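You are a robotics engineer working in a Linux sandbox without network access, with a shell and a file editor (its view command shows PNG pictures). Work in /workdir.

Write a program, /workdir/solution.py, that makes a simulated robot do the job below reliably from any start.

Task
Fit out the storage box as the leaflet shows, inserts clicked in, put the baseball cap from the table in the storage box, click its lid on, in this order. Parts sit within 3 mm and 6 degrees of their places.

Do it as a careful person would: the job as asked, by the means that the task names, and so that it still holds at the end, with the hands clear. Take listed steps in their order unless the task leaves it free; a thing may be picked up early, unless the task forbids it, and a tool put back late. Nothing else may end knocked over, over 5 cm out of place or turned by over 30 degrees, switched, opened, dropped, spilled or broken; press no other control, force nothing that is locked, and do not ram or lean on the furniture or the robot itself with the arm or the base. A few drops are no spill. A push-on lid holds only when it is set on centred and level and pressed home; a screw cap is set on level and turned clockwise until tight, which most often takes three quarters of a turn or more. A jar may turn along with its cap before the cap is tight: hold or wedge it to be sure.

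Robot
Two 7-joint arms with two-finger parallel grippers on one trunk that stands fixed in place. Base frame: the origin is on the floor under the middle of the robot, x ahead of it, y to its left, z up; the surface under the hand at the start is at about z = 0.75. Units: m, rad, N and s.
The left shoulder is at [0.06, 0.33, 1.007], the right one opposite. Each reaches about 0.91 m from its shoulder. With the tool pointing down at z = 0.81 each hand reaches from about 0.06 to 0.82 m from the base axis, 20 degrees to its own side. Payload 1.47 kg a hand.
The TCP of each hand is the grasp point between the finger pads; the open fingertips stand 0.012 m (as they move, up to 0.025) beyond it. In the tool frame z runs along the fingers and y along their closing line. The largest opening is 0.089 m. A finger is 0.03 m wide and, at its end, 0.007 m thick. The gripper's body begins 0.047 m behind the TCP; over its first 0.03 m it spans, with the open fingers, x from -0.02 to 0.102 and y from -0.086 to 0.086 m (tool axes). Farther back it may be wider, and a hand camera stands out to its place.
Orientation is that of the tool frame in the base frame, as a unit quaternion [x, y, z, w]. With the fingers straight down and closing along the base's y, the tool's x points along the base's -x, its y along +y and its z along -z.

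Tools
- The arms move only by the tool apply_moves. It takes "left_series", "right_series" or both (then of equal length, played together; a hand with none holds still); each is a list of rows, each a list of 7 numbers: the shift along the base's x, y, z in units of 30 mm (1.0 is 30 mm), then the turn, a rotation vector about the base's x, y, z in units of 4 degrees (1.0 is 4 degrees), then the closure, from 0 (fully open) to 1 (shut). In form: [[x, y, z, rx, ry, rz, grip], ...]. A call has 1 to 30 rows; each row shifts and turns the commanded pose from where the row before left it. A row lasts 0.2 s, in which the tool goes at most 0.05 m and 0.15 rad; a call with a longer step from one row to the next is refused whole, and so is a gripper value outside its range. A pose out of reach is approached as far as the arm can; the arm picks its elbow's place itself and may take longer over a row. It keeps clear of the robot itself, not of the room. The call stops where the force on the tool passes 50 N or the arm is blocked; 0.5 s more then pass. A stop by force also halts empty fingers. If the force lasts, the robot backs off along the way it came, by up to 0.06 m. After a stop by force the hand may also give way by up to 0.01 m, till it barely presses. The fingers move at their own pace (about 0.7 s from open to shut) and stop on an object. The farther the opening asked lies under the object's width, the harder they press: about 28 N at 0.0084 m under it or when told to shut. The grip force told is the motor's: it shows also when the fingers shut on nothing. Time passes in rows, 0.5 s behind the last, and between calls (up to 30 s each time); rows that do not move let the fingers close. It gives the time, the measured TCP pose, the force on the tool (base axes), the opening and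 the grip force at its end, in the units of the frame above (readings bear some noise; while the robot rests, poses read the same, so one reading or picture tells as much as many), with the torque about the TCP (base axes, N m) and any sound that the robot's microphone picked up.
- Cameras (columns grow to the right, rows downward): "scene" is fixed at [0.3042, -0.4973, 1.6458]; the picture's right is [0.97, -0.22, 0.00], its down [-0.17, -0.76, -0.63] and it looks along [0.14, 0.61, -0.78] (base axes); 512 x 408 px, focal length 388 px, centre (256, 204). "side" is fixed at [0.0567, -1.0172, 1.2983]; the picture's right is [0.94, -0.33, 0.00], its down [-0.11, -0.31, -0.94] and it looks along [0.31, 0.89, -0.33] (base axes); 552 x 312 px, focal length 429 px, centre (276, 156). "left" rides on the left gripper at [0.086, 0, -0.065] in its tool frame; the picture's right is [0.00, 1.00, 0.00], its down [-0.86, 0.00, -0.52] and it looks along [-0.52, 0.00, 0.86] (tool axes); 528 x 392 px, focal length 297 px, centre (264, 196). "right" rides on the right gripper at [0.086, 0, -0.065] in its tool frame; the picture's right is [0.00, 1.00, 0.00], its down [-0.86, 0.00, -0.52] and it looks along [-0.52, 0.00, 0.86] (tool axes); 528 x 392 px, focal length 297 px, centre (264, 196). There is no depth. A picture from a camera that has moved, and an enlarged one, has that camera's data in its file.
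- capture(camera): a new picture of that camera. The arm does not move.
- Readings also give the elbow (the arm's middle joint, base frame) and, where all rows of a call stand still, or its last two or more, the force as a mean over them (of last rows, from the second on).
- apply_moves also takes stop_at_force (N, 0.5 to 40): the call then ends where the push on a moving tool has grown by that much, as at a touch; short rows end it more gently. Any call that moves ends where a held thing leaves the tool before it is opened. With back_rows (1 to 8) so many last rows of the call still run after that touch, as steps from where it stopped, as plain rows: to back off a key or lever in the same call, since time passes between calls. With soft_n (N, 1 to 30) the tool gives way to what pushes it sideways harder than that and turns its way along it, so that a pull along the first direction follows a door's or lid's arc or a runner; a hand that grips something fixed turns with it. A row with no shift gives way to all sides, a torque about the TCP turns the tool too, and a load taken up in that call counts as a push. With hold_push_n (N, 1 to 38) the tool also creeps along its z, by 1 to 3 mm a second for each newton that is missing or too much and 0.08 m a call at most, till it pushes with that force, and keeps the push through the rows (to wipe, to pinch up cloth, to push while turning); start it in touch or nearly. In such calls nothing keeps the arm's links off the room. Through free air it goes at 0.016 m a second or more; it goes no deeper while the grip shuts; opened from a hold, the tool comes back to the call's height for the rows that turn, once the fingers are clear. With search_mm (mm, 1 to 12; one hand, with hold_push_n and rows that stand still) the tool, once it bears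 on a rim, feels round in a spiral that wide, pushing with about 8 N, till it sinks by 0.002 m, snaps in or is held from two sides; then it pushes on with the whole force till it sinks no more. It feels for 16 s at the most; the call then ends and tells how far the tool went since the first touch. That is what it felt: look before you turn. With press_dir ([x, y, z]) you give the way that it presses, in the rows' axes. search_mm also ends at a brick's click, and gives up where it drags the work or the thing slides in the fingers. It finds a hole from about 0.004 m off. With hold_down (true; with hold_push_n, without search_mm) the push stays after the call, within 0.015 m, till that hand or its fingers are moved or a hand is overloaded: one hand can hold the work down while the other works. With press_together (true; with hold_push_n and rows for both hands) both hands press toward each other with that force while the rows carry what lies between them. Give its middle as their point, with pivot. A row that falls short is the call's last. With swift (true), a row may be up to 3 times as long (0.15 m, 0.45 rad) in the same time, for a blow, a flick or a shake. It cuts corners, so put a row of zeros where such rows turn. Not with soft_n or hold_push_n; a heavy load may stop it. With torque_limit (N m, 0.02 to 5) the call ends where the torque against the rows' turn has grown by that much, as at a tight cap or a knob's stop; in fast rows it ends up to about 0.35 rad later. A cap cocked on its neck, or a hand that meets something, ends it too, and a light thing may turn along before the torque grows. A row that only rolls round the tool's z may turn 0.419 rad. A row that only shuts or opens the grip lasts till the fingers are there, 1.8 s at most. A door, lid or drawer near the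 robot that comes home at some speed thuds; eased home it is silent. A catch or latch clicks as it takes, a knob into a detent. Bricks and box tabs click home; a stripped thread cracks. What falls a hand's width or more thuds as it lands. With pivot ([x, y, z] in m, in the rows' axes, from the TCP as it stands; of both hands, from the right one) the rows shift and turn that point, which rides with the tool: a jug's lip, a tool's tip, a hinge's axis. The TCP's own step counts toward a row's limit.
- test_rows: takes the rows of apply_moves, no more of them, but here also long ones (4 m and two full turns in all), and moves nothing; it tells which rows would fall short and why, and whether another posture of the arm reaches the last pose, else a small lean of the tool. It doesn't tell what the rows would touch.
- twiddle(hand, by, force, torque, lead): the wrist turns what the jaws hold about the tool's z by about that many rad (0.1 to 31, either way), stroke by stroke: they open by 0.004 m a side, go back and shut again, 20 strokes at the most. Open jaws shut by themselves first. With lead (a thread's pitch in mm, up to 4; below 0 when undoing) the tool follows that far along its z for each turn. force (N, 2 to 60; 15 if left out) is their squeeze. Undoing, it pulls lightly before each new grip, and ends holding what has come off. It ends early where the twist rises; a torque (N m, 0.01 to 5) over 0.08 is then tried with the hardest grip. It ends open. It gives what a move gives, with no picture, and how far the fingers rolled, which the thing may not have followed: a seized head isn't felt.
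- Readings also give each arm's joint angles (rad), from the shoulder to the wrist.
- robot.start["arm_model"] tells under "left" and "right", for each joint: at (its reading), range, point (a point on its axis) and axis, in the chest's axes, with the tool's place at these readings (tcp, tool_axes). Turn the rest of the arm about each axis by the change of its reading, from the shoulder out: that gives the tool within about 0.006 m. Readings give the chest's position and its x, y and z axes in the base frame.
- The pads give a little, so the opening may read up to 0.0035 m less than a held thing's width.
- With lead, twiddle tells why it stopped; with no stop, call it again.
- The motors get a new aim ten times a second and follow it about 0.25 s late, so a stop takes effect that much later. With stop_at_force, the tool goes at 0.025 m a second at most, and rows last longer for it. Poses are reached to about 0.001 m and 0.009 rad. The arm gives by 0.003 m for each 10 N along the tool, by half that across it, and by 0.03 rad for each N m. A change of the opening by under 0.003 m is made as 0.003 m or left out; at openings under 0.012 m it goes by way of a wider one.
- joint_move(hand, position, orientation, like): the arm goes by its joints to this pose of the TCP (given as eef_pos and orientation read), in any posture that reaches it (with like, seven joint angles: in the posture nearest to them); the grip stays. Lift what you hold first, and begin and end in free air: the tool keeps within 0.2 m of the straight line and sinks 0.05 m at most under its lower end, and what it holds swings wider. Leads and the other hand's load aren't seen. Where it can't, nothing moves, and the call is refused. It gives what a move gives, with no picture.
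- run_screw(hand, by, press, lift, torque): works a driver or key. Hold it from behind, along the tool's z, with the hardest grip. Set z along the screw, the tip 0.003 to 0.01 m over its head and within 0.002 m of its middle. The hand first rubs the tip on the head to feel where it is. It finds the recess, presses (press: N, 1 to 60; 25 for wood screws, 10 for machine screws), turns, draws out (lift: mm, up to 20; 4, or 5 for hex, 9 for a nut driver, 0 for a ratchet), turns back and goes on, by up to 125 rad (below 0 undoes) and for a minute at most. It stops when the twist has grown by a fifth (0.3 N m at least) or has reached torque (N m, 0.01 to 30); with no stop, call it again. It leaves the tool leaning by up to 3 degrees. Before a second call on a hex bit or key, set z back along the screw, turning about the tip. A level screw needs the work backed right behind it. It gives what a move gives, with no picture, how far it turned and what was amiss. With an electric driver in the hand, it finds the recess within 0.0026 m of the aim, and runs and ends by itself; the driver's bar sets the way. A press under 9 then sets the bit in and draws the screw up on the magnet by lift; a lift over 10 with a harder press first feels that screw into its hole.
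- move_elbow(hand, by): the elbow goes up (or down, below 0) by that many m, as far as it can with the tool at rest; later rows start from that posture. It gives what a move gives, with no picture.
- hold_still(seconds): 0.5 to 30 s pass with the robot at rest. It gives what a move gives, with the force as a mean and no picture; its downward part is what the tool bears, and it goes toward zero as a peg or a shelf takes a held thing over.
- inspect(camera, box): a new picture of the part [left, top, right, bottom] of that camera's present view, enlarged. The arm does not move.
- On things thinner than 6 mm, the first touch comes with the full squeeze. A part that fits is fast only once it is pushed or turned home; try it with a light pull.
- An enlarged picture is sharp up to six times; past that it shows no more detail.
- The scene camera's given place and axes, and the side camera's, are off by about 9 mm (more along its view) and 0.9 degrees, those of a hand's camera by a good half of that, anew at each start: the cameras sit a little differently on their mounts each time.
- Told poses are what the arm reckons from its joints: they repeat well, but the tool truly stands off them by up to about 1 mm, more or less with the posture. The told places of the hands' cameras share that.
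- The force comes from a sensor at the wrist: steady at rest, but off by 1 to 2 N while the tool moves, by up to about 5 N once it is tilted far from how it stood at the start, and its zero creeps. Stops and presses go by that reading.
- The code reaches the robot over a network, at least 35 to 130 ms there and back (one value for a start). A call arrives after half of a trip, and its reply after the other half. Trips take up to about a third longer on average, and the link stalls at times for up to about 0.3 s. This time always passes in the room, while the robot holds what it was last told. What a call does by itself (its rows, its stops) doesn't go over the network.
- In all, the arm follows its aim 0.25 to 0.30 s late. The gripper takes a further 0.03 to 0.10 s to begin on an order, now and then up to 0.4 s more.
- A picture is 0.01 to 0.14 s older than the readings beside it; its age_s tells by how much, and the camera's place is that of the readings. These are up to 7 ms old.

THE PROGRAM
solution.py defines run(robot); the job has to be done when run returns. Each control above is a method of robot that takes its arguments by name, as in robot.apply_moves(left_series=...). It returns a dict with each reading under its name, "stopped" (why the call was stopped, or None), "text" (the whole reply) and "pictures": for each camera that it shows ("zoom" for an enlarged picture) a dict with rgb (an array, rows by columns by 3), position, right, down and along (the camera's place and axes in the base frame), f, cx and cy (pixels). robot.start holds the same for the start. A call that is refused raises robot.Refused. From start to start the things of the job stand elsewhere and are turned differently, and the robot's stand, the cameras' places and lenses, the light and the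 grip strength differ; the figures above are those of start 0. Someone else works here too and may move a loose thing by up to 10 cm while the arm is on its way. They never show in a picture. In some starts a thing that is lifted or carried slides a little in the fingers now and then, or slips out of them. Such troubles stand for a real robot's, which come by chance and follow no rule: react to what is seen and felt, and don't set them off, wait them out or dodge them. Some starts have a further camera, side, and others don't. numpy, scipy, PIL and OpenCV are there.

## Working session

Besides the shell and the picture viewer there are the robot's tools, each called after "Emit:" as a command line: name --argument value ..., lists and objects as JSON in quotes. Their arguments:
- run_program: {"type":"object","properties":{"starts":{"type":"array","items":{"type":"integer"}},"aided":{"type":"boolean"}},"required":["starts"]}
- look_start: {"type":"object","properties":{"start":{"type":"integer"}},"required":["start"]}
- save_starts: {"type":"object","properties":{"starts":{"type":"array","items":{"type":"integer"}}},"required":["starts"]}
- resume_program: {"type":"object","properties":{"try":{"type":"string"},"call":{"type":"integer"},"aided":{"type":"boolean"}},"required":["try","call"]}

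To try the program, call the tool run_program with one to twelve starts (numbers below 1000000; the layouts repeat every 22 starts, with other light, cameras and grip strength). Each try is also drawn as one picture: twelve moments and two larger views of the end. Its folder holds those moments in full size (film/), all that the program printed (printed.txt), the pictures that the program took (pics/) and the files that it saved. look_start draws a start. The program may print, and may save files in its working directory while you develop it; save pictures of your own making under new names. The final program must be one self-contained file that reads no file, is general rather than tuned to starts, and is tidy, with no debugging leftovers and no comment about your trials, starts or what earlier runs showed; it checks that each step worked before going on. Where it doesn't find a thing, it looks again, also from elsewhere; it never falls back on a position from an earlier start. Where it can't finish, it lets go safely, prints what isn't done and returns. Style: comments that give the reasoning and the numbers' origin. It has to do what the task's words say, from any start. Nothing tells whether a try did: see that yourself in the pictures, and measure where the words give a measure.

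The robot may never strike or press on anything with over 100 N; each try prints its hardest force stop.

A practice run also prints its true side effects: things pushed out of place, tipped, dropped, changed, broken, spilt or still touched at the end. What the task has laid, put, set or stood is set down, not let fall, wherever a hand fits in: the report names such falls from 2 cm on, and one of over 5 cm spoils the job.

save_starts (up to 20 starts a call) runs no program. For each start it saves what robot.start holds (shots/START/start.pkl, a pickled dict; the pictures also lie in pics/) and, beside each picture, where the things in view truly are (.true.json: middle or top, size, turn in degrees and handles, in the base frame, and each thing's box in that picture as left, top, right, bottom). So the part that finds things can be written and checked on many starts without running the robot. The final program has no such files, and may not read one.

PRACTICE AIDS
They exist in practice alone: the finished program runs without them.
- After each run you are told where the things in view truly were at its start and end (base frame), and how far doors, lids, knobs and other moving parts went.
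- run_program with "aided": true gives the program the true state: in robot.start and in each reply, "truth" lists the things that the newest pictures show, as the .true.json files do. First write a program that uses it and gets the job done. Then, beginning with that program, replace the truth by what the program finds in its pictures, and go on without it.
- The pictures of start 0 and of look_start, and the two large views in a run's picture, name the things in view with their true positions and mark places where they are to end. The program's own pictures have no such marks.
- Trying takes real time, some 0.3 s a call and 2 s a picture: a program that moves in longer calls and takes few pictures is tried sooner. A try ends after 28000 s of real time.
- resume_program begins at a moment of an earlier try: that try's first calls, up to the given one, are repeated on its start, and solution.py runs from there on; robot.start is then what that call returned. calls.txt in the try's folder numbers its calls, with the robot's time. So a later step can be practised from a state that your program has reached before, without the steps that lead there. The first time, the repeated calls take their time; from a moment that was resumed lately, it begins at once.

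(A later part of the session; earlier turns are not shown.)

```bash
cd /workdir && ls && wc -l src/*.py && cat build.py && cat dev.py
```

```text
ba.npy
ba.py
build.py
col.py
dev.py
exp
fing.npy
fing.py
kin.py
lay.py
lib0.py
mont.py
off.py
peg.py
pics
runs
shots
solution.py
src
start0
t1.py
t10.py
t11.py
t12.py
t13.py
t2.py
t3.py
t4.py
t5.py
t6.py
t7.py
t8.py
t9.py
v
vis0.py
  404 src/a_base.py
  265 src/b_find.py
  235 src/c_arm.py
  208 src/d_plan.py
 1112 total
import sys,glob,pickle
s=''.join(open(f).read() for f in sorted(glob.glob('/workdir/src/*.py')))
if len(sys.argv)>1:
    s+=open('/workdir/dev.py').read()+open(sys.argv[1]).read()
if len(sys.argv)>2:
    D=pickle.load(open(f'/workdir/runs/{sys.argv[2]}/log.pkl','rb'))['log']
    s+='\nEYES=%r\n'%{c['cam']:[x.tolist() for x in c['eye']] for c in D}
open('/workdir/solution.py','w').write(s)
compile(s,'solution.py','exec')

import pickle
np.set_printoptions(precision=4,suppress=True,linewidth=170)
LOG=[];TRUTH={};TAG=['']
_pic=Arm.picture
def _picture(self,box=None):
    a=self.robot.capture(camera=self.side) if box is None else self.robot.inspect(camera=self.side,box=[int(b) for b in box])
    c=dict(a['pictures'][self.side if box is None else 'zoom'])
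    c.update(cam=self.side,tag=TAG[0],read={'truth':a.get('truth') or []},last={k:v for k,v in self.readings.items() if k not in('pictures','text','arm_model','truth')},eye=(self.eye.mount.R,self.eye.mount.t,self.eye.white))
    LOG.append(c);return c
Arm.picture=_picture
_note=Arm.note
def _n(self,reply):
    _note(self,reply)
    o=[l for l in reply['text'].split('\n') if l and not l.startswith(('left_','right_','left j','right j','chest','time','stopped'))]
    if o: print('   >>',reply['time_s'],[x[:200] for x in o])
Arm.note=_n
def tag(t): TAG[0]=t
def zoom(arm,P,w):
    v=View(LOG[-1],arm.eye,arm.pose.t,arm.gap) if LOG[-1]['f']<400 else zoom.v
    zoom.v=v;u=v.project(np.array(P));h=w*392/528;u=np.clip(u,[w/2,h/2],[528-w/2,392-h/2])
    return _picture(arm,[u[0]-w/2,u[1]-h/2,u[0]+w/2,u[1]+h/2])
def tru(name,near=None):
    for c in LOG[::-1]:
        T=[t for t in c['read']['truth'] if t['name']==name and 'centre' in t]
        if near is not None: T=[t for t in T if np.linalg.norm(np.array(t['centre'])[:2]-near[:2])<.04]
        if T: return T[0]
def show(name,near=None):
    t=tru(name,near);print('      truth',name,t and (t['centre'],t.get('yaw'),t.get('tilt'),t.get('top_z')))
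def say(a,t=''):
    print(t,'t',a.readings['time_s'],a.pose.t,'F',a.force.round(1),'M',a.read('moment').round(2),'gap',a.gap,a.read('grasp_force'),(a.stopped or '')[:120])
def save(): pickle.dump(dict(log=LOG),open('log.pkl','wb'))
def run(robot):
    try: experiment(robot)
    except Exception:
        import traceback;print(traceback.format_exc()[-700:])
    save()
def setup(robot,sides=('left','right')):
    rd=dict(robot.start,stopped=None);A={s:Arm(robot,s,rd) for s in('left','right')};V={}
    for s in sides[::-1]:
        a=A[s];P=np.array([.52,-.22,TABLE] if s=='right' else [.6,.3,TABLE])
        a.repose(looking_at(P,.42,0));tag('survey');ps=[a.picture()];ts=[a.pose.t]
        a.move(looking_at(P+[-.08,.08 if s=='right' else -.1,0],.46,0));ps.append(a.picture());ts.append(a.pose.t)
        print(s,'cal',calibrate(a.eye,ps));balance(a.eye,ps[0]);V[s]=[View(p,a.eye,t) for p,t in zip(ps,ts)]
    return A['left'],A['right'],V
def resume(robot):
    rd=dict(robot.start,stopped=None);A={s:Arm(robot,s,rd) for s in('left','right')}
    for s,(R,t,w) in EYES.items(): A[s].eye.mount=Pose(R,t);A[s].eye.white=np.array(w)
    return A['left'],A['right']
def dp(a,b):
    d=b.t-a.t;return '%s mm %s deg'%((d*1000).round(1),np.degrees(Rotation.from_matrix(b.R@a.R.T).as_rotvec()).round(1))
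```

```bash
cd /workdir && cat src/a_base.py
```

```text
from functools import lru_cache
from itertools import product

import cv2
import numpy as np
from scipy.ndimage import gaussian_filter1d, map_coordinates
from scipy.optimize import least_squares
from scipy.spatial.transform import Rotation

MM = 0.001
UP = np.array([0.0, 0.0, 1.0])
TABLE = 0.75                  # height of the table top, from the task


class Trouble(Exception):
    """A step did not work out; the message says what was seen or felt."""


# ---------------------------------------------------------------- geometry

def unit(v):
    v = np.asarray(v, float)
    return v / np.linalg.norm(v, axis=-1, keepdims=True)


def heading(degrees):
    """Level unit vector, counted from the base's x towards its y."""
    return np.array([np.cos(np.radians(degrees)), np.sin(np.radians(degrees)), 0.0])


def bearing(v):
    return np.degrees(np.arctan2(v[1], v[0]))


def wrap(degrees, period=360):
    return (degrees + period / 2) % period - period / 2


def turn(axis, degrees):
    return Rotation.from_rotvec(np.radians(degrees) * unit(axis)).as_matrix()


def angle_between(a, b):
    return np.degrees(np.arccos(np.clip(unit(a) @ unit(b), -1, 1)))


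def axes_from(z, x):
    """Rotation whose z is given and whose x lies as near to the given x as it can."""
    z = unit(z)
    x = unit(x - z * (z @ x))
    return np.c_[x, np.cross(z, x), z]


class Pose:
    """A rigid frame; calling it takes points from that frame into the outer one."""

    def __init__(self, R=None, t=(0, 0, 0)):
        self.R = np.eye(3) if R is None else np.asarray(R, float)
        self.t = np.array(t, float)

    @staticmethod
    def level(x, y, z, yaw=0.0):
        return Pose(turn(UP, yaw), (x, y, z))

    def __call__(self, points):
        return np.asarray(points, float) @ self.R.T + self.t

    def __mul__(self, other):
        return Pose(self.R @ other.R, self(other.t))

    def inverse(self):
        return Pose(self.R.T, -self.t @ self.R)

    def shifted(self, by):
        return Pose(self.R, self.t + by)

    def nudged(self, step):
        """Shifted by step[:3] and turned by the rotation vector step[3:], both in its own axes."""
        return self * Pose(Rotation.from_rotvec(step[3:]).as_matrix(), step[:3])

    @property
    def yaw(self):
        return bearing(self.R[:, 0])

    @property
    def tilt(self):
        return angle_between(self.R[:, 2], UP)


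def circle(radius, z, centre=(0, 0), count=32):
    """Points of a level circle and their outward normals."""
    normals = np.array([heading(a) for a in np.arange(count) * 360 / count])
    return normals * radius + [*centre, z], normals


def rounded_rectangle(half_x, half_y, radius, z, step=0.006):
    """Points of a level rounded rectangle and their outward normals, in order round it."""
    points, normals = [], []
    corners = np.array([[1, 1, 0], [-1, 1, 0], [-1, -1, 0], [1, -1, 0]]) * [half_x - radius, half_y - radius, 0]
    for k, corner in enumerate(corners):
        count = max(2, int(radius * np.pi / 2 / step))
        for a in 90 * (k + (np.arange(count) + 0.5) / count):
            points.append(corner + radius * heading(a))
            normals.append(heading(a))
        side = corners[(k + 1) % 4] - corner
        count = int(np.linalg.norm(side) / step)
        for share in (np.arange(count) + 0.5) / count:
            points.append(corner + share * side + radius * heading(90 * (k + 1)))
            normals.append(heading(90 * (k + 1)))
    return np.array(points) + z * UP, np.array(normals)


# ---------------------------------------------------------------- the gripper's shape

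OPEN_GAP = 0.0888


def tip_depth(gap):
    """How far the fingertips stand beyond the TCP. Each finger swings on a 55 mm link,
    which gives the 12 mm (open) to 25 mm of the robot's description."""
    return np.sqrt(0.055 ** 2 - (gap / 2 - 0.0089) ** 2) - 0.030


def finger_blocks(gap):
    """Boxes (low corner, high corner) in the tool frame round the pads and what backs them."""
    y, tip = gap / 2, tip_depth(gap)
    one = np.array([[[-0.015, y, tip - 0.040], [0.016, y + 0.007, tip - 0.004]],
                    [[-0.012, y, tip - 0.004], [0.012, y + 0.007, tip]],
                    [[-0.008, y, tip - 0.062], [0.008, y + 0.0145, tip - 0.015]],
                    [[-0.014, y, tip - 0.068], [0.014, y + 0.022, tip - 0.042]]])
    return np.r_[one, np.sort(one * [1, -1, 1], axis=1)]


def block_corners(blocks):
    pick = np.array([[i, j, k] for i in (0, 1) for j in (0, 1) for k in (0, 1)])
    return blocks[:, pick, [0, 1, 2]]


# ---------------------------------------------------------------- pictures

# The hand camera in the tool frame, from the robot's description.
MOUNT = Pose(axes_from([-0.5173, 0, 0.8558], np.array([0.0, 1, 0])), (0.0864, 0, -0.065))


class Eye:
    """What is known of one hand camera: how it really sits and how it renders the table's colour."""

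    def __init__(self):
        self.mount = MOUNT
        self.white = np.zeros(2)


class View:
    """One picture, with the camera's place and the channels that edges are looked for in."""

    def __init__(self, picture, eye, tcp=(0, 0, 0), gap=OPEN_GAP):
        # The camera is placed from the TCP's reading, so that what it sees is in the terms the arm moves in.
        u, _, v = np.linalg.svd(np.c_[picture["right"], picture["down"], picture["along"]])
        self.tool = Pose(u @ v @ MOUNT.R.T, tcp)
        self.camera = self.tool * eye.mount
        self.focal = picture["f"]
        self.centre = np.array([picture["cx"], picture["cy"]]) - 0.5
        self.rgb = picture["rgb"].astype(np.float32)
        self.grey = self.rgb.mean(axis=2)
        # Log ratios to green hardly change with shade; the table's own are taken as white.
        # The 4 counts keep the grain of dark pixels from passing for colour.
        log = np.log(cv2.GaussianBlur(self.rgb, (0, 0), 0.6) + 4)
        self.red = log[..., 0] - log[..., 1] - np.float32(eye.white[0])
        self.blue = log[..., 2] - log[..., 1] - np.float32(eye.white[1])
        # For placing an edge a channel has to be linear. This one is nil on the wood, lit or shaded.
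        self.warmth = self.rgb[..., 0] - np.float32(np.exp(eye.white[0] + 0.1)) * self.rgb[..., 1]
        hidden = np.zeros(self.grey.shape, np.uint8)
        for corners in block_corners(finger_blocks(gap)):
            outline = cv2.convexHull(np.round(self.project(self.tool(corners))).astype(np.int32))
            cv2.fillConvexPoly(hidden, outline, 1)
        self.free = 1 - cv2.dilate(hidden, np.ones((5, 5), np.uint8)).astype(np.float32)

    def project(self, points):
        local = (points - self.camera.t) @ self.camera.R
        return self.focal * local[..., :2] / np.maximum(local[..., 2:], 0.005) + self.centre

    def ray(self, pixels):
        plane = (np.asarray(pixels, float) - self.centre) / self.focal
        return np.concatenate([plane, np.ones_like(plane[..., :1])], -1) @ self.camera.R.T

    def at_height(self, pixels, z):
        ray = self.ray(pixels)
        return self.camera.t + ray * (z - self.camera.t[2]) / ray[..., 2:]

    def pixel_size(self, point):
        return (point - self.camera.t) @ self.camera.R[:, 2] / self.focal

    @staticmethod
    def sample(channel, pixels):
        return map_coordinates(channel, [pixels[..., 1], pixels[..., 0]], order=1)

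    def shows(self, points):
        """Which points lie in the picture and not behind a finger."""
        return self.sample(self.free, self.project(points)) > 0.99

    def colour_mask(self, red, blue):
        """Pixels whose two colour ratios lie in the given ranges."""
        inside = (red[0] < self.red) & (self.red < red[1]) & (blue[0] < self.blue) & (self.blue < blue[1])
        return inside * self.free


class Map:
    """A view redrawn as seen from straight above, true to scale at one height. Rows run along y.
    All maps of a view cover the same ground."""

    def __init__(self, view, z, cell, reach=0.6):
        height, width = view.grey.shape
        rays = view.ray([[0, 0], [width, 0], [0, height], [width, height]])
        rays[:, 2] = np.minimum(rays[:, 2], -0.05)
        foot = view.camera.t[:2]
        spread = np.clip(rays[:, :2] * (TABLE - view.camera.t[2]) / rays[:, 2:], -reach, reach)
        self.origin, self.cell, self.z = foot + spread.min(axis=0), cell, z
        columns, rows = (np.ptp(spread, axis=0) / cell).astype(int)
        pixels = view.project(self.point(*np.meshgrid(np.arange(columns), np.arange(rows))))
        self.pixels = np.clip(pixels, -9, 9999).astype(np.float32)
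        self.free = self.of(view.free) > 0.99

    def point(self, column, row):
        return np.stack([self.origin[0] + column * self.cell, self.origin[1] + row * self.cell,
                         np.full(np.shape(row), self.z)], -1)

    def of(self, channel):
        return cv2.remap(channel.astype(np.float32), self.pixels, None, cv2.INTER_LINEAR)

    def disc_mean(self, image, outer, inner=0.0):
        """Mean of a map over a disc, or over the band between two radii, round each cell."""
        span = np.arange(-int(outer / self.cell), int(outer / self.cell) + 1) * self.cell
        radius = np.hypot(*np.meshgrid(span, span))
        kernel = ((radius <= outer) & (radius >= inner)).astype(np.float32)
        return cv2.filter2D(image.astype(np.float32), -1, kernel / kernel.sum(), borderType=cv2.BORDER_CONSTANT)

    def drawn(self, points, yaw, filled=False):
        """A kernel for filter2D that holds an outline (or all inside it), turned by yaw and summing to 1."""
        half = int(np.linalg.norm(points[:, :2], axis=1).max() / self.cell) + 2
        kernel = np.zeros((2 * half + 1, 2 * half + 1), np.uint8)
        corners = np.round(16 * ((points @ turn(UP, yaw).T)[:, :2] / self.cell + half)).astype(np.int32)
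        if filled:
            cv2.fillPoly(kernel, [corners], 255, shift=4)
        else:
            cv2.polylines(kernel, [corners], True, 255, lineType=cv2.LINE_AA, shift=4)
        return kernel.astype(np.float32) / kernel.sum()

    def best_places(self, layers, yaws, most, filled=False):
        """Level poses at which outlines cover most of their maps, best first; layers are (map, outline) pairs."""
        best, best_yaw = np.full(self.free.shape, -1.0), np.zeros(self.free.shape)
        for yaw in yaws:
            score = sum(cv2.filter2D(image, -1, self.drawn(points, yaw, filled), borderType=cv2.BORDER_CONSTANT)
                        for image, points in layers)
            best_yaw[score > best] = yaw
            best = np.maximum(best, score)
        return [Pose.level(*p, self.value(best_yaw, p)) for p in self.peaks(best, 1e-4, 0.015, most)]

    def value(self, image, point):
        """A map's value at a point; the nearest one, for a point off the map."""
        column, row = np.round((point[:2] - self.origin) / self.cell).astype(int)
        return image[np.clip(row, 0, image.shape[0] - 1), np.clip(column, 0, image.shape[1] - 1)]

    def peaks(self, score, least, apart, most=12):
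        """Places of the highest scores over the least one, no nearer to each other than given."""
        score, found = np.array(score, np.float32), []
        while len(found) < most:
            _, best, _, cell = cv2.minMaxLoc(score)
            if best < least:
                break
            found.append(self.point(*cell))
            cv2.circle(score, cell, int(apart / self.cell), least - 1, -1)
        return found


# ---------------------------------------------------------------- fitting outlines

def find_edges(channel, pixels, normals, reach, kind):
    """Look along each normal for the strongest feature, to a fraction of a pixel.
    kind: 'fall' or 'rise' for a step going outward, 'bright' or 'dark' for a thin line.
    Gives the offsets and the features' strengths (0 where there is none in reach)."""
    steps = np.arange(-reach - 3, reach + 3.01, 0.25)
    line = pixels[:, None] + steps[:, None] * normals[:, None]
    along = normals[:, None, ::-1] * [-1, 1]
    profile = sum(View.sample(channel, line + k * along) for k in (-2, -1, 0, 1, 2)) / 5
    if kind in ("fall", "rise"):
        response = gaussian_filter1d(profile, 3.0, axis=1, order=1) * (4 if kind == "rise" else -4)
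    else:
        response = gaussian_filter1d(profile, 3.6, axis=1, order=2, truncate=6) * (16 if kind == "dark" else -16)
    best = response[:, 12:-12].argmax(axis=1) + 12
    before, top, after = (response[np.arange(len(best)), best + k] for k in (-1, 0, 1))
    fraction = np.clip(0.5 * (before - after) / np.minimum(before - 2 * top + after, -1e-9), -1, 1)
    return steps[best] + 0.25 * fraction, top * (top >= before) * (top >= after)


class Contour:
    """Model points with outward normals, and the feature that a picture has there."""

    def __init__(self, points, normals, channel, kind, least, tangents=None):
        self.points, self.normals, self.channel, self.kind, self.least = points, normals, channel, kind, least
        self.tangents = np.cross(UP, normals) if tangents is None else tangents

    def match(self, view, pose, reach):
        """Model points, pixels found for them, normals in the picture, and how many were in view."""
        pixels = view.project(pose(self.points))
        along = view.project(pose(self.points + 1e-4 * self.tangents)) - pixels
        outward = view.project(pose(self.points + 1e-4 * self.normals)) - pixels
        normals = unit(along[:, ::-1] * [1, -1] + 1e-12)
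        normals *= np.where((normals * outward).sum(axis=1) < 0, -1, 1)[:, None]
        offsets, strengths = find_edges(self.channel, pixels, normals, reach, self.kind)
        found = pixels + offsets[:, None] * normals
        seen = np.all([view.sample(view.free, pixels + k * normals) > 0.99 for k in (-3, 3)], axis=0)
        good = seen & (strengths > self.least)
        good &= np.all([view.sample(view.free, found + k * normals) > 0.99 for k in (-2, 2)], axis=0)
        return self.points[good], found[good], normals[good], seen.sum()


def silhouette(view, pose, vertices, channel, least, count=48):
    """The outline of a convex solid in this view, as a contour where the channel falls outward."""
    pixels = view.project(pose(vertices))
    order = cv2.convexHull(pixels.astype(np.float32), returnPoints=False)[:, 0]
    loop = vertices[np.r_[order, order[0]]]
    run = np.r_[0, np.cumsum(np.linalg.norm(np.diff(pixels[np.r_[order, order[0]]], axis=0), axis=1))]
    marks = (np.arange(count) + 0.5) * run[-1] / count
    points = np.stack([np.interp(marks, run, loop[:, k]) for k in range(3)], axis=1)
    tangents = unit(np.diff(loop, axis=0)[np.searchsorted(run, marks) - 1])
    return Contour(points, unit(points - vertices.mean(axis=0)), channel, "fall", least, tangents)


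def fit_pose(views, guess, contours, leeway, reaches):
    """Move a guessed pose till the model's contours lie on the pictures' edges.
    contours(view, pose) gives the model; leeway tells how far the guess may be off along and about
    its own axes (m, degrees; 0 holds that one); reaches are the search widths in pixels, coarse to fine.
    Gives the pose, the share of visible points that agree within a pixel, and their number."""
    leeway = np.array(leeway, float) * np.repeat([1, np.pi / 180], 3)
    loose = leeway > 0
    spread = np.zeros(loose.sum())

    def posed(x):
        step = np.zeros(6)
        step[loose] = x * leeway[loose]
        return guess.nudged(step)

    def misses(x):
        pose = posed(x)
        return np.concatenate([((view.project(pose(points)) - found) * normals).sum(axis=1)
                               for view, points, found, normals, _ in matches])

    for reach in reaches:
        pose = posed(spread)
        matches = [(view, *contour.match(view, pose, reach)) for view in views for contour in contours(view, pose)]
        # Reweighted Gauss-Newton steps: stray edges count less and less, and the guess holds what is not seen.
        scale = max(0.4, reach / 4)
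        for _ in range(6):
            miss = misses(spread)
            slope = np.stack([(misses(spread + 1e-3 * e) - miss) / 1e-3 for e in np.eye(len(spread))], axis=1)
            weighted = slope.T / (1 + (miss / scale) ** 2) / scale ** 2
            spread -= np.linalg.solve(weighted @ slope + np.eye(len(spread)), weighted @ miss + spread)
    agreeing = int((np.abs(misses(spread)) < 1).sum())
    return posed(spread), agreeing / max(1, sum(match[-1] for match in matches)), agreeing


# Straight stretches of an open finger's outline as the hand camera sees it: both ends (mm, tool frame)
# and the number of points taken on each. They were measured against a camera of known place.
FINGER_OUTLINE = [((15.62, 51.39, 6), (15.62, 51.40, -4), 12), ((14.66, 47, 10.99), (14.66, 49.5, 10.99), 5),
                  ((10, 44.53, 11.21), (-11, 44.53, 11.21), 18), ((-14.48, 44.26, 7), (-14.48, 44.29, -22), 24),
                  ((7.54, 58.38, -4), (7.54, 58.40, -24), 18)]


def calibrate(eye, pictures):
    """Find how the camera really sits from the open fingers, which stand at a known place in every
    picture: black against the mean of the changing backgrounds. Tells whether that worked."""
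    points = np.concatenate([np.linspace(a, b, n) for a, b, n in FINGER_OUTLINE]) * MM
    tangents = np.concatenate([np.tile(unit(np.subtract(b, a)), (n, 1)) for a, b, n in FINGER_OUTLINE])
    normals = unit(points - [0.008, 0.047, -0.005])
    points, tangents, normals = (np.r_[v, v * [1, -1, 1]] for v in (points, tangents, normals))
    view = View(dict(pictures[0], rgb=np.mean([p["rgb"] for p in pictures], axis=0)), Eye())
    view.free[:] = 1
    view.camera = Pose()
    # First a grid over the mount's shift, scored by the step in brightness across the outline.
    soft = np.log(cv2.GaussianBlur(view.grey, (0, 0), 1.5) + 10)
    grid = np.stack(np.meshgrid(np.arange(-14, 15), np.arange(-14, 15), np.arange(-20, 21, 2)), -1).reshape(-1, 3) * MM
    tool = MOUNT.inverse()
    along = view.project(tool(points + 1e-4 * tangents)) - view.project(tool(points))
    across = unit(along[:, ::-1] * [1, -1])
    across *= np.sign((across * (view.project(tool(points + 1e-4 * normals)) - view.project(tool(points)))).sum(1))[:, None]
    pixels = view.project(tool(points[::3]) + grid[:, None])
    inner, outer = (view.sample(soft, pixels + k * across[::3]) for k in (-3, 3))
    best = grid[(np.clip(outer - inner, -1, 1) * (inner > 0)).sum(axis=1).argmax()]
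    outline = Contour(points, normals, view.grey, "rise", 4, tangents)
    tool, share, _ = fit_pose([view], tool.shifted(best), lambda *_: [outline], [0.005] * 3 + [1] * 3, (5, 3, 2, 2))
    eye.mount = tool.inverse()
    return share > 0.6


def balance(eye, picture):
    """Take the table's colour as white. It is the commonest nearly grey colour in a view from above."""
    eye.white = np.zeros(2)
    view = View(picture, eye)
    colours = np.stack([cv2.blur(c, (5, 5))[(view.free > 0) & (view.grey > 45)] for c in (view.red, view.blue)], 1)
    white = np.array([0.03, 0.07])         # the lilac table under neutral light
    for radius in (0.15, 0.08, 0.05):
        near = colours[np.linalg.norm(colours - white, axis=1) < radius]
        white = np.median(near, axis=0) if len(near) else white
    eye.white = white
```

```bash
cd /workdir && cat src/b_find.py
```

```text
# ---------------------------------------------------------------- the things (sizes as measured in pictures)

BOARD = 0.008                 # thickness of the wooden board that the parts are laid out on
BOARD_OUTLINE = rounded_rectangle(0.240, 0.100, 0.001, BOARD)

# The crown support, from the middle of its underside; its y points to the end with the ribs.
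PLATE = 0.002
SUPPORT_SIZE = (0.0879, 0.154, 0.0365)              # half width, half length, corner radius
SOCKETS = [(0, -0.036), (0, 0.050)]
SOCKET_TOP = 0.0114
RING_PEGS = [(0, 0.008), (0, 0.092)]
REST_SEAT = (0, -0.098)                             # midway between its two pegs
RIB_X, RIB_SPAN, RIB_TOP = 0.045, (-0.008, 0.110), 0.042
SUPPORT_OUTLINE = rounded_rectangle(*SUPPORT_SIZE, PLATE)
SOCKET_MOUTHS = [np.concatenate(v) for v in zip(*(circle(0.01046, SOCKET_TOP, c, 24) for c in SOCKETS))]

# The box and the lid are clear. What shows of them are thin lines, where the plastic bends.
BOX_FLOOR, BOX_RIM = 0.003, 0.100
BOX_LINES = [(rounded_rectangle(0.0766, 0.1427, 0.0217, 0.0012), "bright"),
             (rounded_rectangle(0.1072, 0.1744, 0.0456, 0.0965), "bright")]
LID_SIZE, LID_TOP = (0.1165, 0.1835, 0.055), 0.015
LID_LINES = [(rounded_rectangle(0.0804, 0.1481, 0.0206, 0.0121), "bright"),
             (rounded_rectangle(0.1150, 0.1802, 0.0536, 0.0054), "dark")]

# Colours, as ranges of the log ratios red/green and blue/green less the table's.
BLUE = ((-0.9, -0.14), (0.07, 0.7))
CEDAR = ((0.36, 0.8), (-0.58, -0.15))
ORANGE = ((0.42, 1.1), (-1.6, -0.62))
WOOD = ((0.0, 0.25), (-0.55, -0.2))
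LILAC = ((-0.08, 0.08), (-0.06, 0.1))
GREEN = ((-0.17, -0.01), (-0.28, -0.06))
PURPLE = ((0.08, 0.45), (0.08, 0.55))


def find_board(views):
    """The board's pose, or None. Its place matters because parts lie both on it and right beside it."""
    def contours(view, _):
        return [Contour(*BOARD_OUTLINE, (view.rgb[..., 1] - view.rgb[..., 2]) / (view.grey + 10), "fall", 0.02)]

    guesses = []
    for view in views:
        chart = Map(view, TABLE + BOARD, 0.005)
        score = chart.of(view.colour_mask(*WOOD)) - chart.of(view.colour_mask(*LILAC))
        guesses += chart.best_places([(score, BOARD_OUTLINE[0])], range(0, 180, 3), 1, filled=True)
    fits = [fit_pose(views, Pose.level(*guess.t[:2], TABLE, guess.yaw), contours, [0.02, 0.02, 0, 0, 0, 4], (14, 6, 3, 2))
            for guess in guesses]
    pose, _, count = max(fits, key=lambda fit: fit[2], default=(None, 0, 0))
    return pose if count > 50 else None


class Cap:
    """The cap as it lies: its outline, a place on its crown to pinch, and the direction from brim to back."""

    def __init__(self, outline, pinch, yaw):
        self.outline, self.pinch, self.yaw = outline, pinch, yaw


def find_cap(view, allowed, z=TABLE + 0.02):
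    """The cap, or None. allowed(points) tells where it may lie: the leaflet and the floor are as pale as it is."""
    chart = Map(view, z, 0.002)
    points = chart.point(*np.indices(chart.free.shape)[::-1])
    green, purple = (chart.of(view.colour_mask(*colour)) * allowed(points) for colour in (GREEN, PURPLE))
    cloth = chart.disc_mean(green + purple, 0.008) > 0.55
    # The flower on the crown's front, 28 mm across, is near the cap's centre of weight.
    flowers = chart.peaks(chart.disc_mean(purple, 0.012) * (chart.disc_mean(green, 0.035, 0.02) > 0.5), 0.25, 0.03, 1)
    if flowers:
        cloth &= np.linalg.norm(points - flowers[0], axis=2) < 0.165
    count, labels, stats, _ = cv2.connectedComponentsWithStats(cloth.astype(np.uint8))
    areas = stats[:, cv2.CC_STAT_AREA] * chart.cell ** 2
    label = chart.value(labels, flowers[0]) if flowers else np.argmax(areas * (np.arange(count) > 0))
    # Spread out it covers 0.033 m^2; the brim rest, which is near in colour, a tenth of that.
    if label == 0 or not 0.011 < areas[label] < 0.05:
        return None
    cloth = points[labels == label]
    middle = cloth.mean(axis=0)
    longest = np.linalg.eigh(np.cov(cloth[:, :2].T))[1][:, 1]
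    # The brim's end is blunt and the back tapers, so the cloth is skewed towards the back.
    yaw = bearing(longest * np.sign((((cloth - middle)[:, :2] @ longest) ** 3).sum()))
    outline = cloth[cv2.convexHull(cloth[:, :2].astype(np.float32), returnPoints=False)[:, 0]]
    return Cap(outline, flowers[0] if flowers else middle, yaw)


def support_contours(view, pose, sockets=True):
    points, normals = SUPPORT_OUTLINE
    # Where the plate's edge faces the camera, its lower rim is the outline.
    facing = ((pose.inverse()(view.camera.t) - points) * normals).sum(axis=1) > 0
    blueness = (view.rgb[..., 2] - view.rgb[..., 0]) / (view.rgb.sum(axis=2) + 30)
    contours = [Contour(points - np.outer(facing, PLATE * UP), normals, blueness, "fall", 0.012)]
    if sockets:
        contours.append(Contour(*SOCKET_MOUTHS, view.grey, "rise", 1.5))
    return contours


def find_support(view):
    """The support's pose, or None. Part of it may be hidden, by the cap or a finger."""
    chart = Map(view, TABLE + BOARD, 0.004)
    blue = chart.of(view.colour_mask(*BLUE))
    if blue.sum() * chart.cell ** 2 < 0.015:                  # under a third of the plate
        return None
    bare = chart.free * (1 - blue)
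    guesses = chart.best_places([(np.float32(blue - 0.3 * bare), SUPPORT_OUTLINE[0])], range(0, 180, 3), 1, filled=True)
    if not guesses:
        return None
    pose, share, count = fit_pose([view], guesses[0], lambda v, p: support_contours(v, p, False),
                                  [0.02, 0.02, 0.004, 1, 1, 5], (12, 6, 3, 2))
    # The outline is the same both ways round; the sockets' and ribs' edges tell the ends apart.
    log = np.log(cv2.GaussianBlur(view.grey, (0, 0), 0.8) + 10)
    steep = cv2.blur(np.hypot(cv2.Sobel(log, -1, 1, 0), cv2.Sobel(log, -1, 0, 1)), (3, 3))
    steep *= cv2.erode(view.colour_mask((-0.9, -0.05), (0, 0.7)), np.ones((5, 5), np.uint8))
    ribs = [[x, y, z] for x in (-RIB_X, RIB_X) for y in np.linspace(*RIB_SPAN, 12)[1:-1] for z in (PLATE, 0.035)]
    marks = np.r_[SOCKET_MOUTHS[0], ribs]
    pose = max(pose, pose * Pose.level(0, 0, 0, 180), key=lambda p: view.sample(steep, view.project(p(marks))).sum())
    return pose if share > 0.4 and count > 40 else None


def line_contours(lines):
    def contours(view, _):
        return [Contour(*line, np.log(view.grey + 10), kind, 0.008) for line, kind in lines]
    return contours


def find_clear(view, lines, z, yaws=range(0, 180, 2)):
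    """The pose of the box or the lid, lying level with its underside at z, by its lines; or None."""
    log = np.log(view.grey + 10)
    fine, coarse = cv2.GaussianBlur(log, (0, 0), 0.9), cv2.GaussianBlur(log, (0, 0), 2.5)
    # The lines have some 3 % of contrast. Brighter ones count no more, and the edges of solid things not at all.
    step = np.hypot(cv2.Sobel(coarse, -1, 1, 0), cv2.Sobel(coarse, -1, 0, 1)) / 8 > 0.02
    ridges = np.clip(fine - coarse, -0.012, 0.012) * view.free * (1 - cv2.dilate(step.astype(np.uint8), np.ones((5, 5))))
    layers = []
    for (points, _), kind in lines:
        chart = Map(view, z + points[0, 2], 0.002)
        layers.append((chart.of(ridges if kind == "bright" else -ridges), points))
    fits = [fit_pose([view], Pose.level(*guess.t[:2], z, guess.yaw), line_contours(lines),
                     [0.004, 0.004, 0.002, 0, 0, 1.5], (3, 2, 2)) for guess in chart.best_places(layers, yaws, 8)]
    # Grain alone makes a third of the points agree, the other clear thing or one of two lines up to a half.
    fits = [fit for fit in fits if fit[1] > 0.62 and fit[2] > 140]
    if not fits:
        return None
    pose = max(fits, key=lambda fit: fit[1])[0]
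    # Both are the same either way round: their y is taken as the end that points away from the robot.
    return Pose.level(*pose.t[:2], z, wrap(pose.yaw + 90, 180) - 90)


def lathe(profile, count=36):
    """The corners of a round solid from its (radius, height) pairs."""
    return np.concatenate([circle(r, z, count=count)[0] for r, z in profile])


class Part:
    """An insert: its kind, its pose and how well that fitted. Each kind's frame has z along its holes or
    its axis, and its origin `middle` above the underside."""

    def __init__(self, kind, pose, share=0.0):
        self.kind, self.pose, self.share = kind, pose, share

    @classmethod
    def fitted(cls, kind, views, guesses, leeway, reaches=(6, 3, 2, 2)):
        fits = [fit_pose(views, guess, kind.contours, leeway, reaches) for guess in guesses]
        pose, share, _ = max(fits, key=lambda fit: fit[1])
        return cls(kind, pose, share)

    @property
    def corners(self):
        return self.pose(self.kind.corners)

    @property
    def lying(self):
        return self.kind is Capsule and 45 < self.pose.tilt < 135

    def distance(self, point):
        return np.linalg.norm((self.pose.t - point)[:2])


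class Support:
    name, width, middle = "crown support", 0.004, 0.0
    corners = SUPPORT_OUTLINE[0] * [1, 1, 0]
    contours = staticmethod(support_contours)


class Ring:
    name, width, middle = "cedar ring", 0.037, 0.008
    corners = lathe([(0.0189, -0.008), (0.0189, 0.008)])
    hole = circle(0.0055, 0.008, count=20)

    @classmethod
    def contours(cls, view, pose):
        return [silhouette(view, pose, cls.corners, view.warmth, 1.5), Contour(*cls.hole, view.grey, "rise", 2)]

    @staticmethod
    def guesses(view, z):
        chart = Map(view, z + 0.012, 0.0015)
        cedar = chart.of(view.colour_mask(*CEDAR))
        # The band between hole and edge is cedar all round, which no capsule's fringe or brush handle is.
        score = chart.disc_mean(cedar, 0.016, 0.007) - 0.7 * chart.disc_mean(cedar, 0.030, 0.023)
        return [[Pose.level(*p[:2], z + 0.008)] for p in chart.peaks(score, 0.55, 0.028)]


class Capsule:
    name, width, middle = "drying capsule", 0.020, 0.015
    corners = lathe([(0.0084, -0.015), (0.00995, -0.013), (0.00995, 0.013), (0.0084, 0.015)], 24)

    @classmethod
    def contours(cls, view, pose):
        return [silhouette(view, pose, cls.corners, view.warmth, 2.5)]

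    @staticmethod
    def guesses(view, z):
        chart = Map(view, z + 0.012, 0.001)
        orange = chart.of(view.colour_mask(*ORANGE))
        score = chart.disc_mean(orange, 0.013) - 1.5 * chart.disc_mean(orange, 0.032, 0.024)
        found = []
        for peak in chart.peaks(score, 0.3, 0.022):
            points = chart.point(*np.nonzero(orange > 0.5)[::-1])[:, :2]
            points = points[np.linalg.norm(points - peak[:2], axis=1) < 0.021]
            middle = points.mean(axis=0)
            longest = np.linalg.eigh(np.cov(points.T))[1][:, 1]
            lying = [Pose(axes_from(heading(bearing(longest) + a), UP), (*middle, z + 0.010)) for a in (0, -40, 40)]
            found.append(lying + [Pose.level(*middle, z + 0.015)])
        return found


class Rest:
    name, width, middle = "brim rest", 0.032, 0.010
    corners = np.array([[s * x, y, z] for s in (-1, 1) for y in (-0.016, 0.016)
                        for x, z in ((0.055, -0.010), (0.055, -0.003), (0.046, 0.003), (0.038, 0.007), (0.029, 0.010))])
    holes = [np.concatenate(v) for v in zip(*(circle(0.0045, 0.010, (x, 0), 16) for x in (-0.022, 0.022)))]

    @classmethod
    def contours(cls, view, pose):
        return [Contour(*cls.holes, view.grey, "rise", 3)]

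    @staticmethod
    def guesses(view, z):
        chart = Map(view, z + 0.020, 0.001)
        log = chart.of(np.log(view.grey + 10))
        pale = chart.of(view.colour_mask((-0.12, 0.06), (-0.2, -0.03)))
        # Two dark holes 44 mm apart, each with the pale grey top all round it.
        depth = chart.disc_mean(log, 0.011, 0.007) - chart.disc_mean(log, 0.003)
        holes = chart.peaks(depth * (chart.disc_mean(pale, 0.011, 0.007) > 0.7), 0.25, 0.012, 30)
        pairs = [(a, b) for k, a in enumerate(holes) for b in holes[:k] if abs(np.linalg.norm(a - b) - 0.044) < 0.005]
        even = np.sqrt(np.maximum(chart.disc_mean(log ** 2, 0.011) - chart.disc_mean(log, 0.011) ** 2, 0))
        return [[Pose.level(*(a + b)[:2] / 2, z + 0.010, bearing(a - b))] for a, b in pairs
                if chart.value(even, (a + b) / 2) < 0.08]


def find_parts(kind, view, z=TABLE + BOARD / 2):
    """All parts of a kind that the view shows lying on a surface at about that height."""
    parts = [Part.fitted(kind, [view], guesses, [0.004, 0.004, 0.004, 6, 6, 6], (4, 2, 2)) for guesses in kind.guesses(view, z)]
    # Two holes are little to go by, so nearly all of their rims has to agree.
    return [part for part in parts if part.share > (0.75 if kind is Rest else 0.5)]


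def find_table_edge(view, lid):
    """The y of the table's left edge, which runs along x; None where the view doesn't show it.
    It is the first long step beyond the lid's right side to something darker and less blue: the floor."""
    chart = Map(view, TABLE, 0.002)
    points = chart.point(*np.indices(chart.free.shape)[::-1])[2:-2]
    use = chart.free[:-4] & chart.free[4:] & (np.abs(points[..., 0] - lid.t[0] - 0.05) < 0.18)
    darker, greyer = (np.array([np.median(fall[ok]) if ok.sum() > 40 else 0 for fall, ok in zip(m[:-4] - m[4:], use)])
                      for m in (chart.of(np.log(view.grey + 10)), chart.of(view.blue)))
    ys = points[:, 0, 1]
    steps = np.nonzero((darker > 0.07) & (greyer > 0.02) & (ys > lid.t[1] - LID_SIZE[0]))[0]
    return ys[steps[steps < steps[0] + 4]].mean() if len(steps) else None
```

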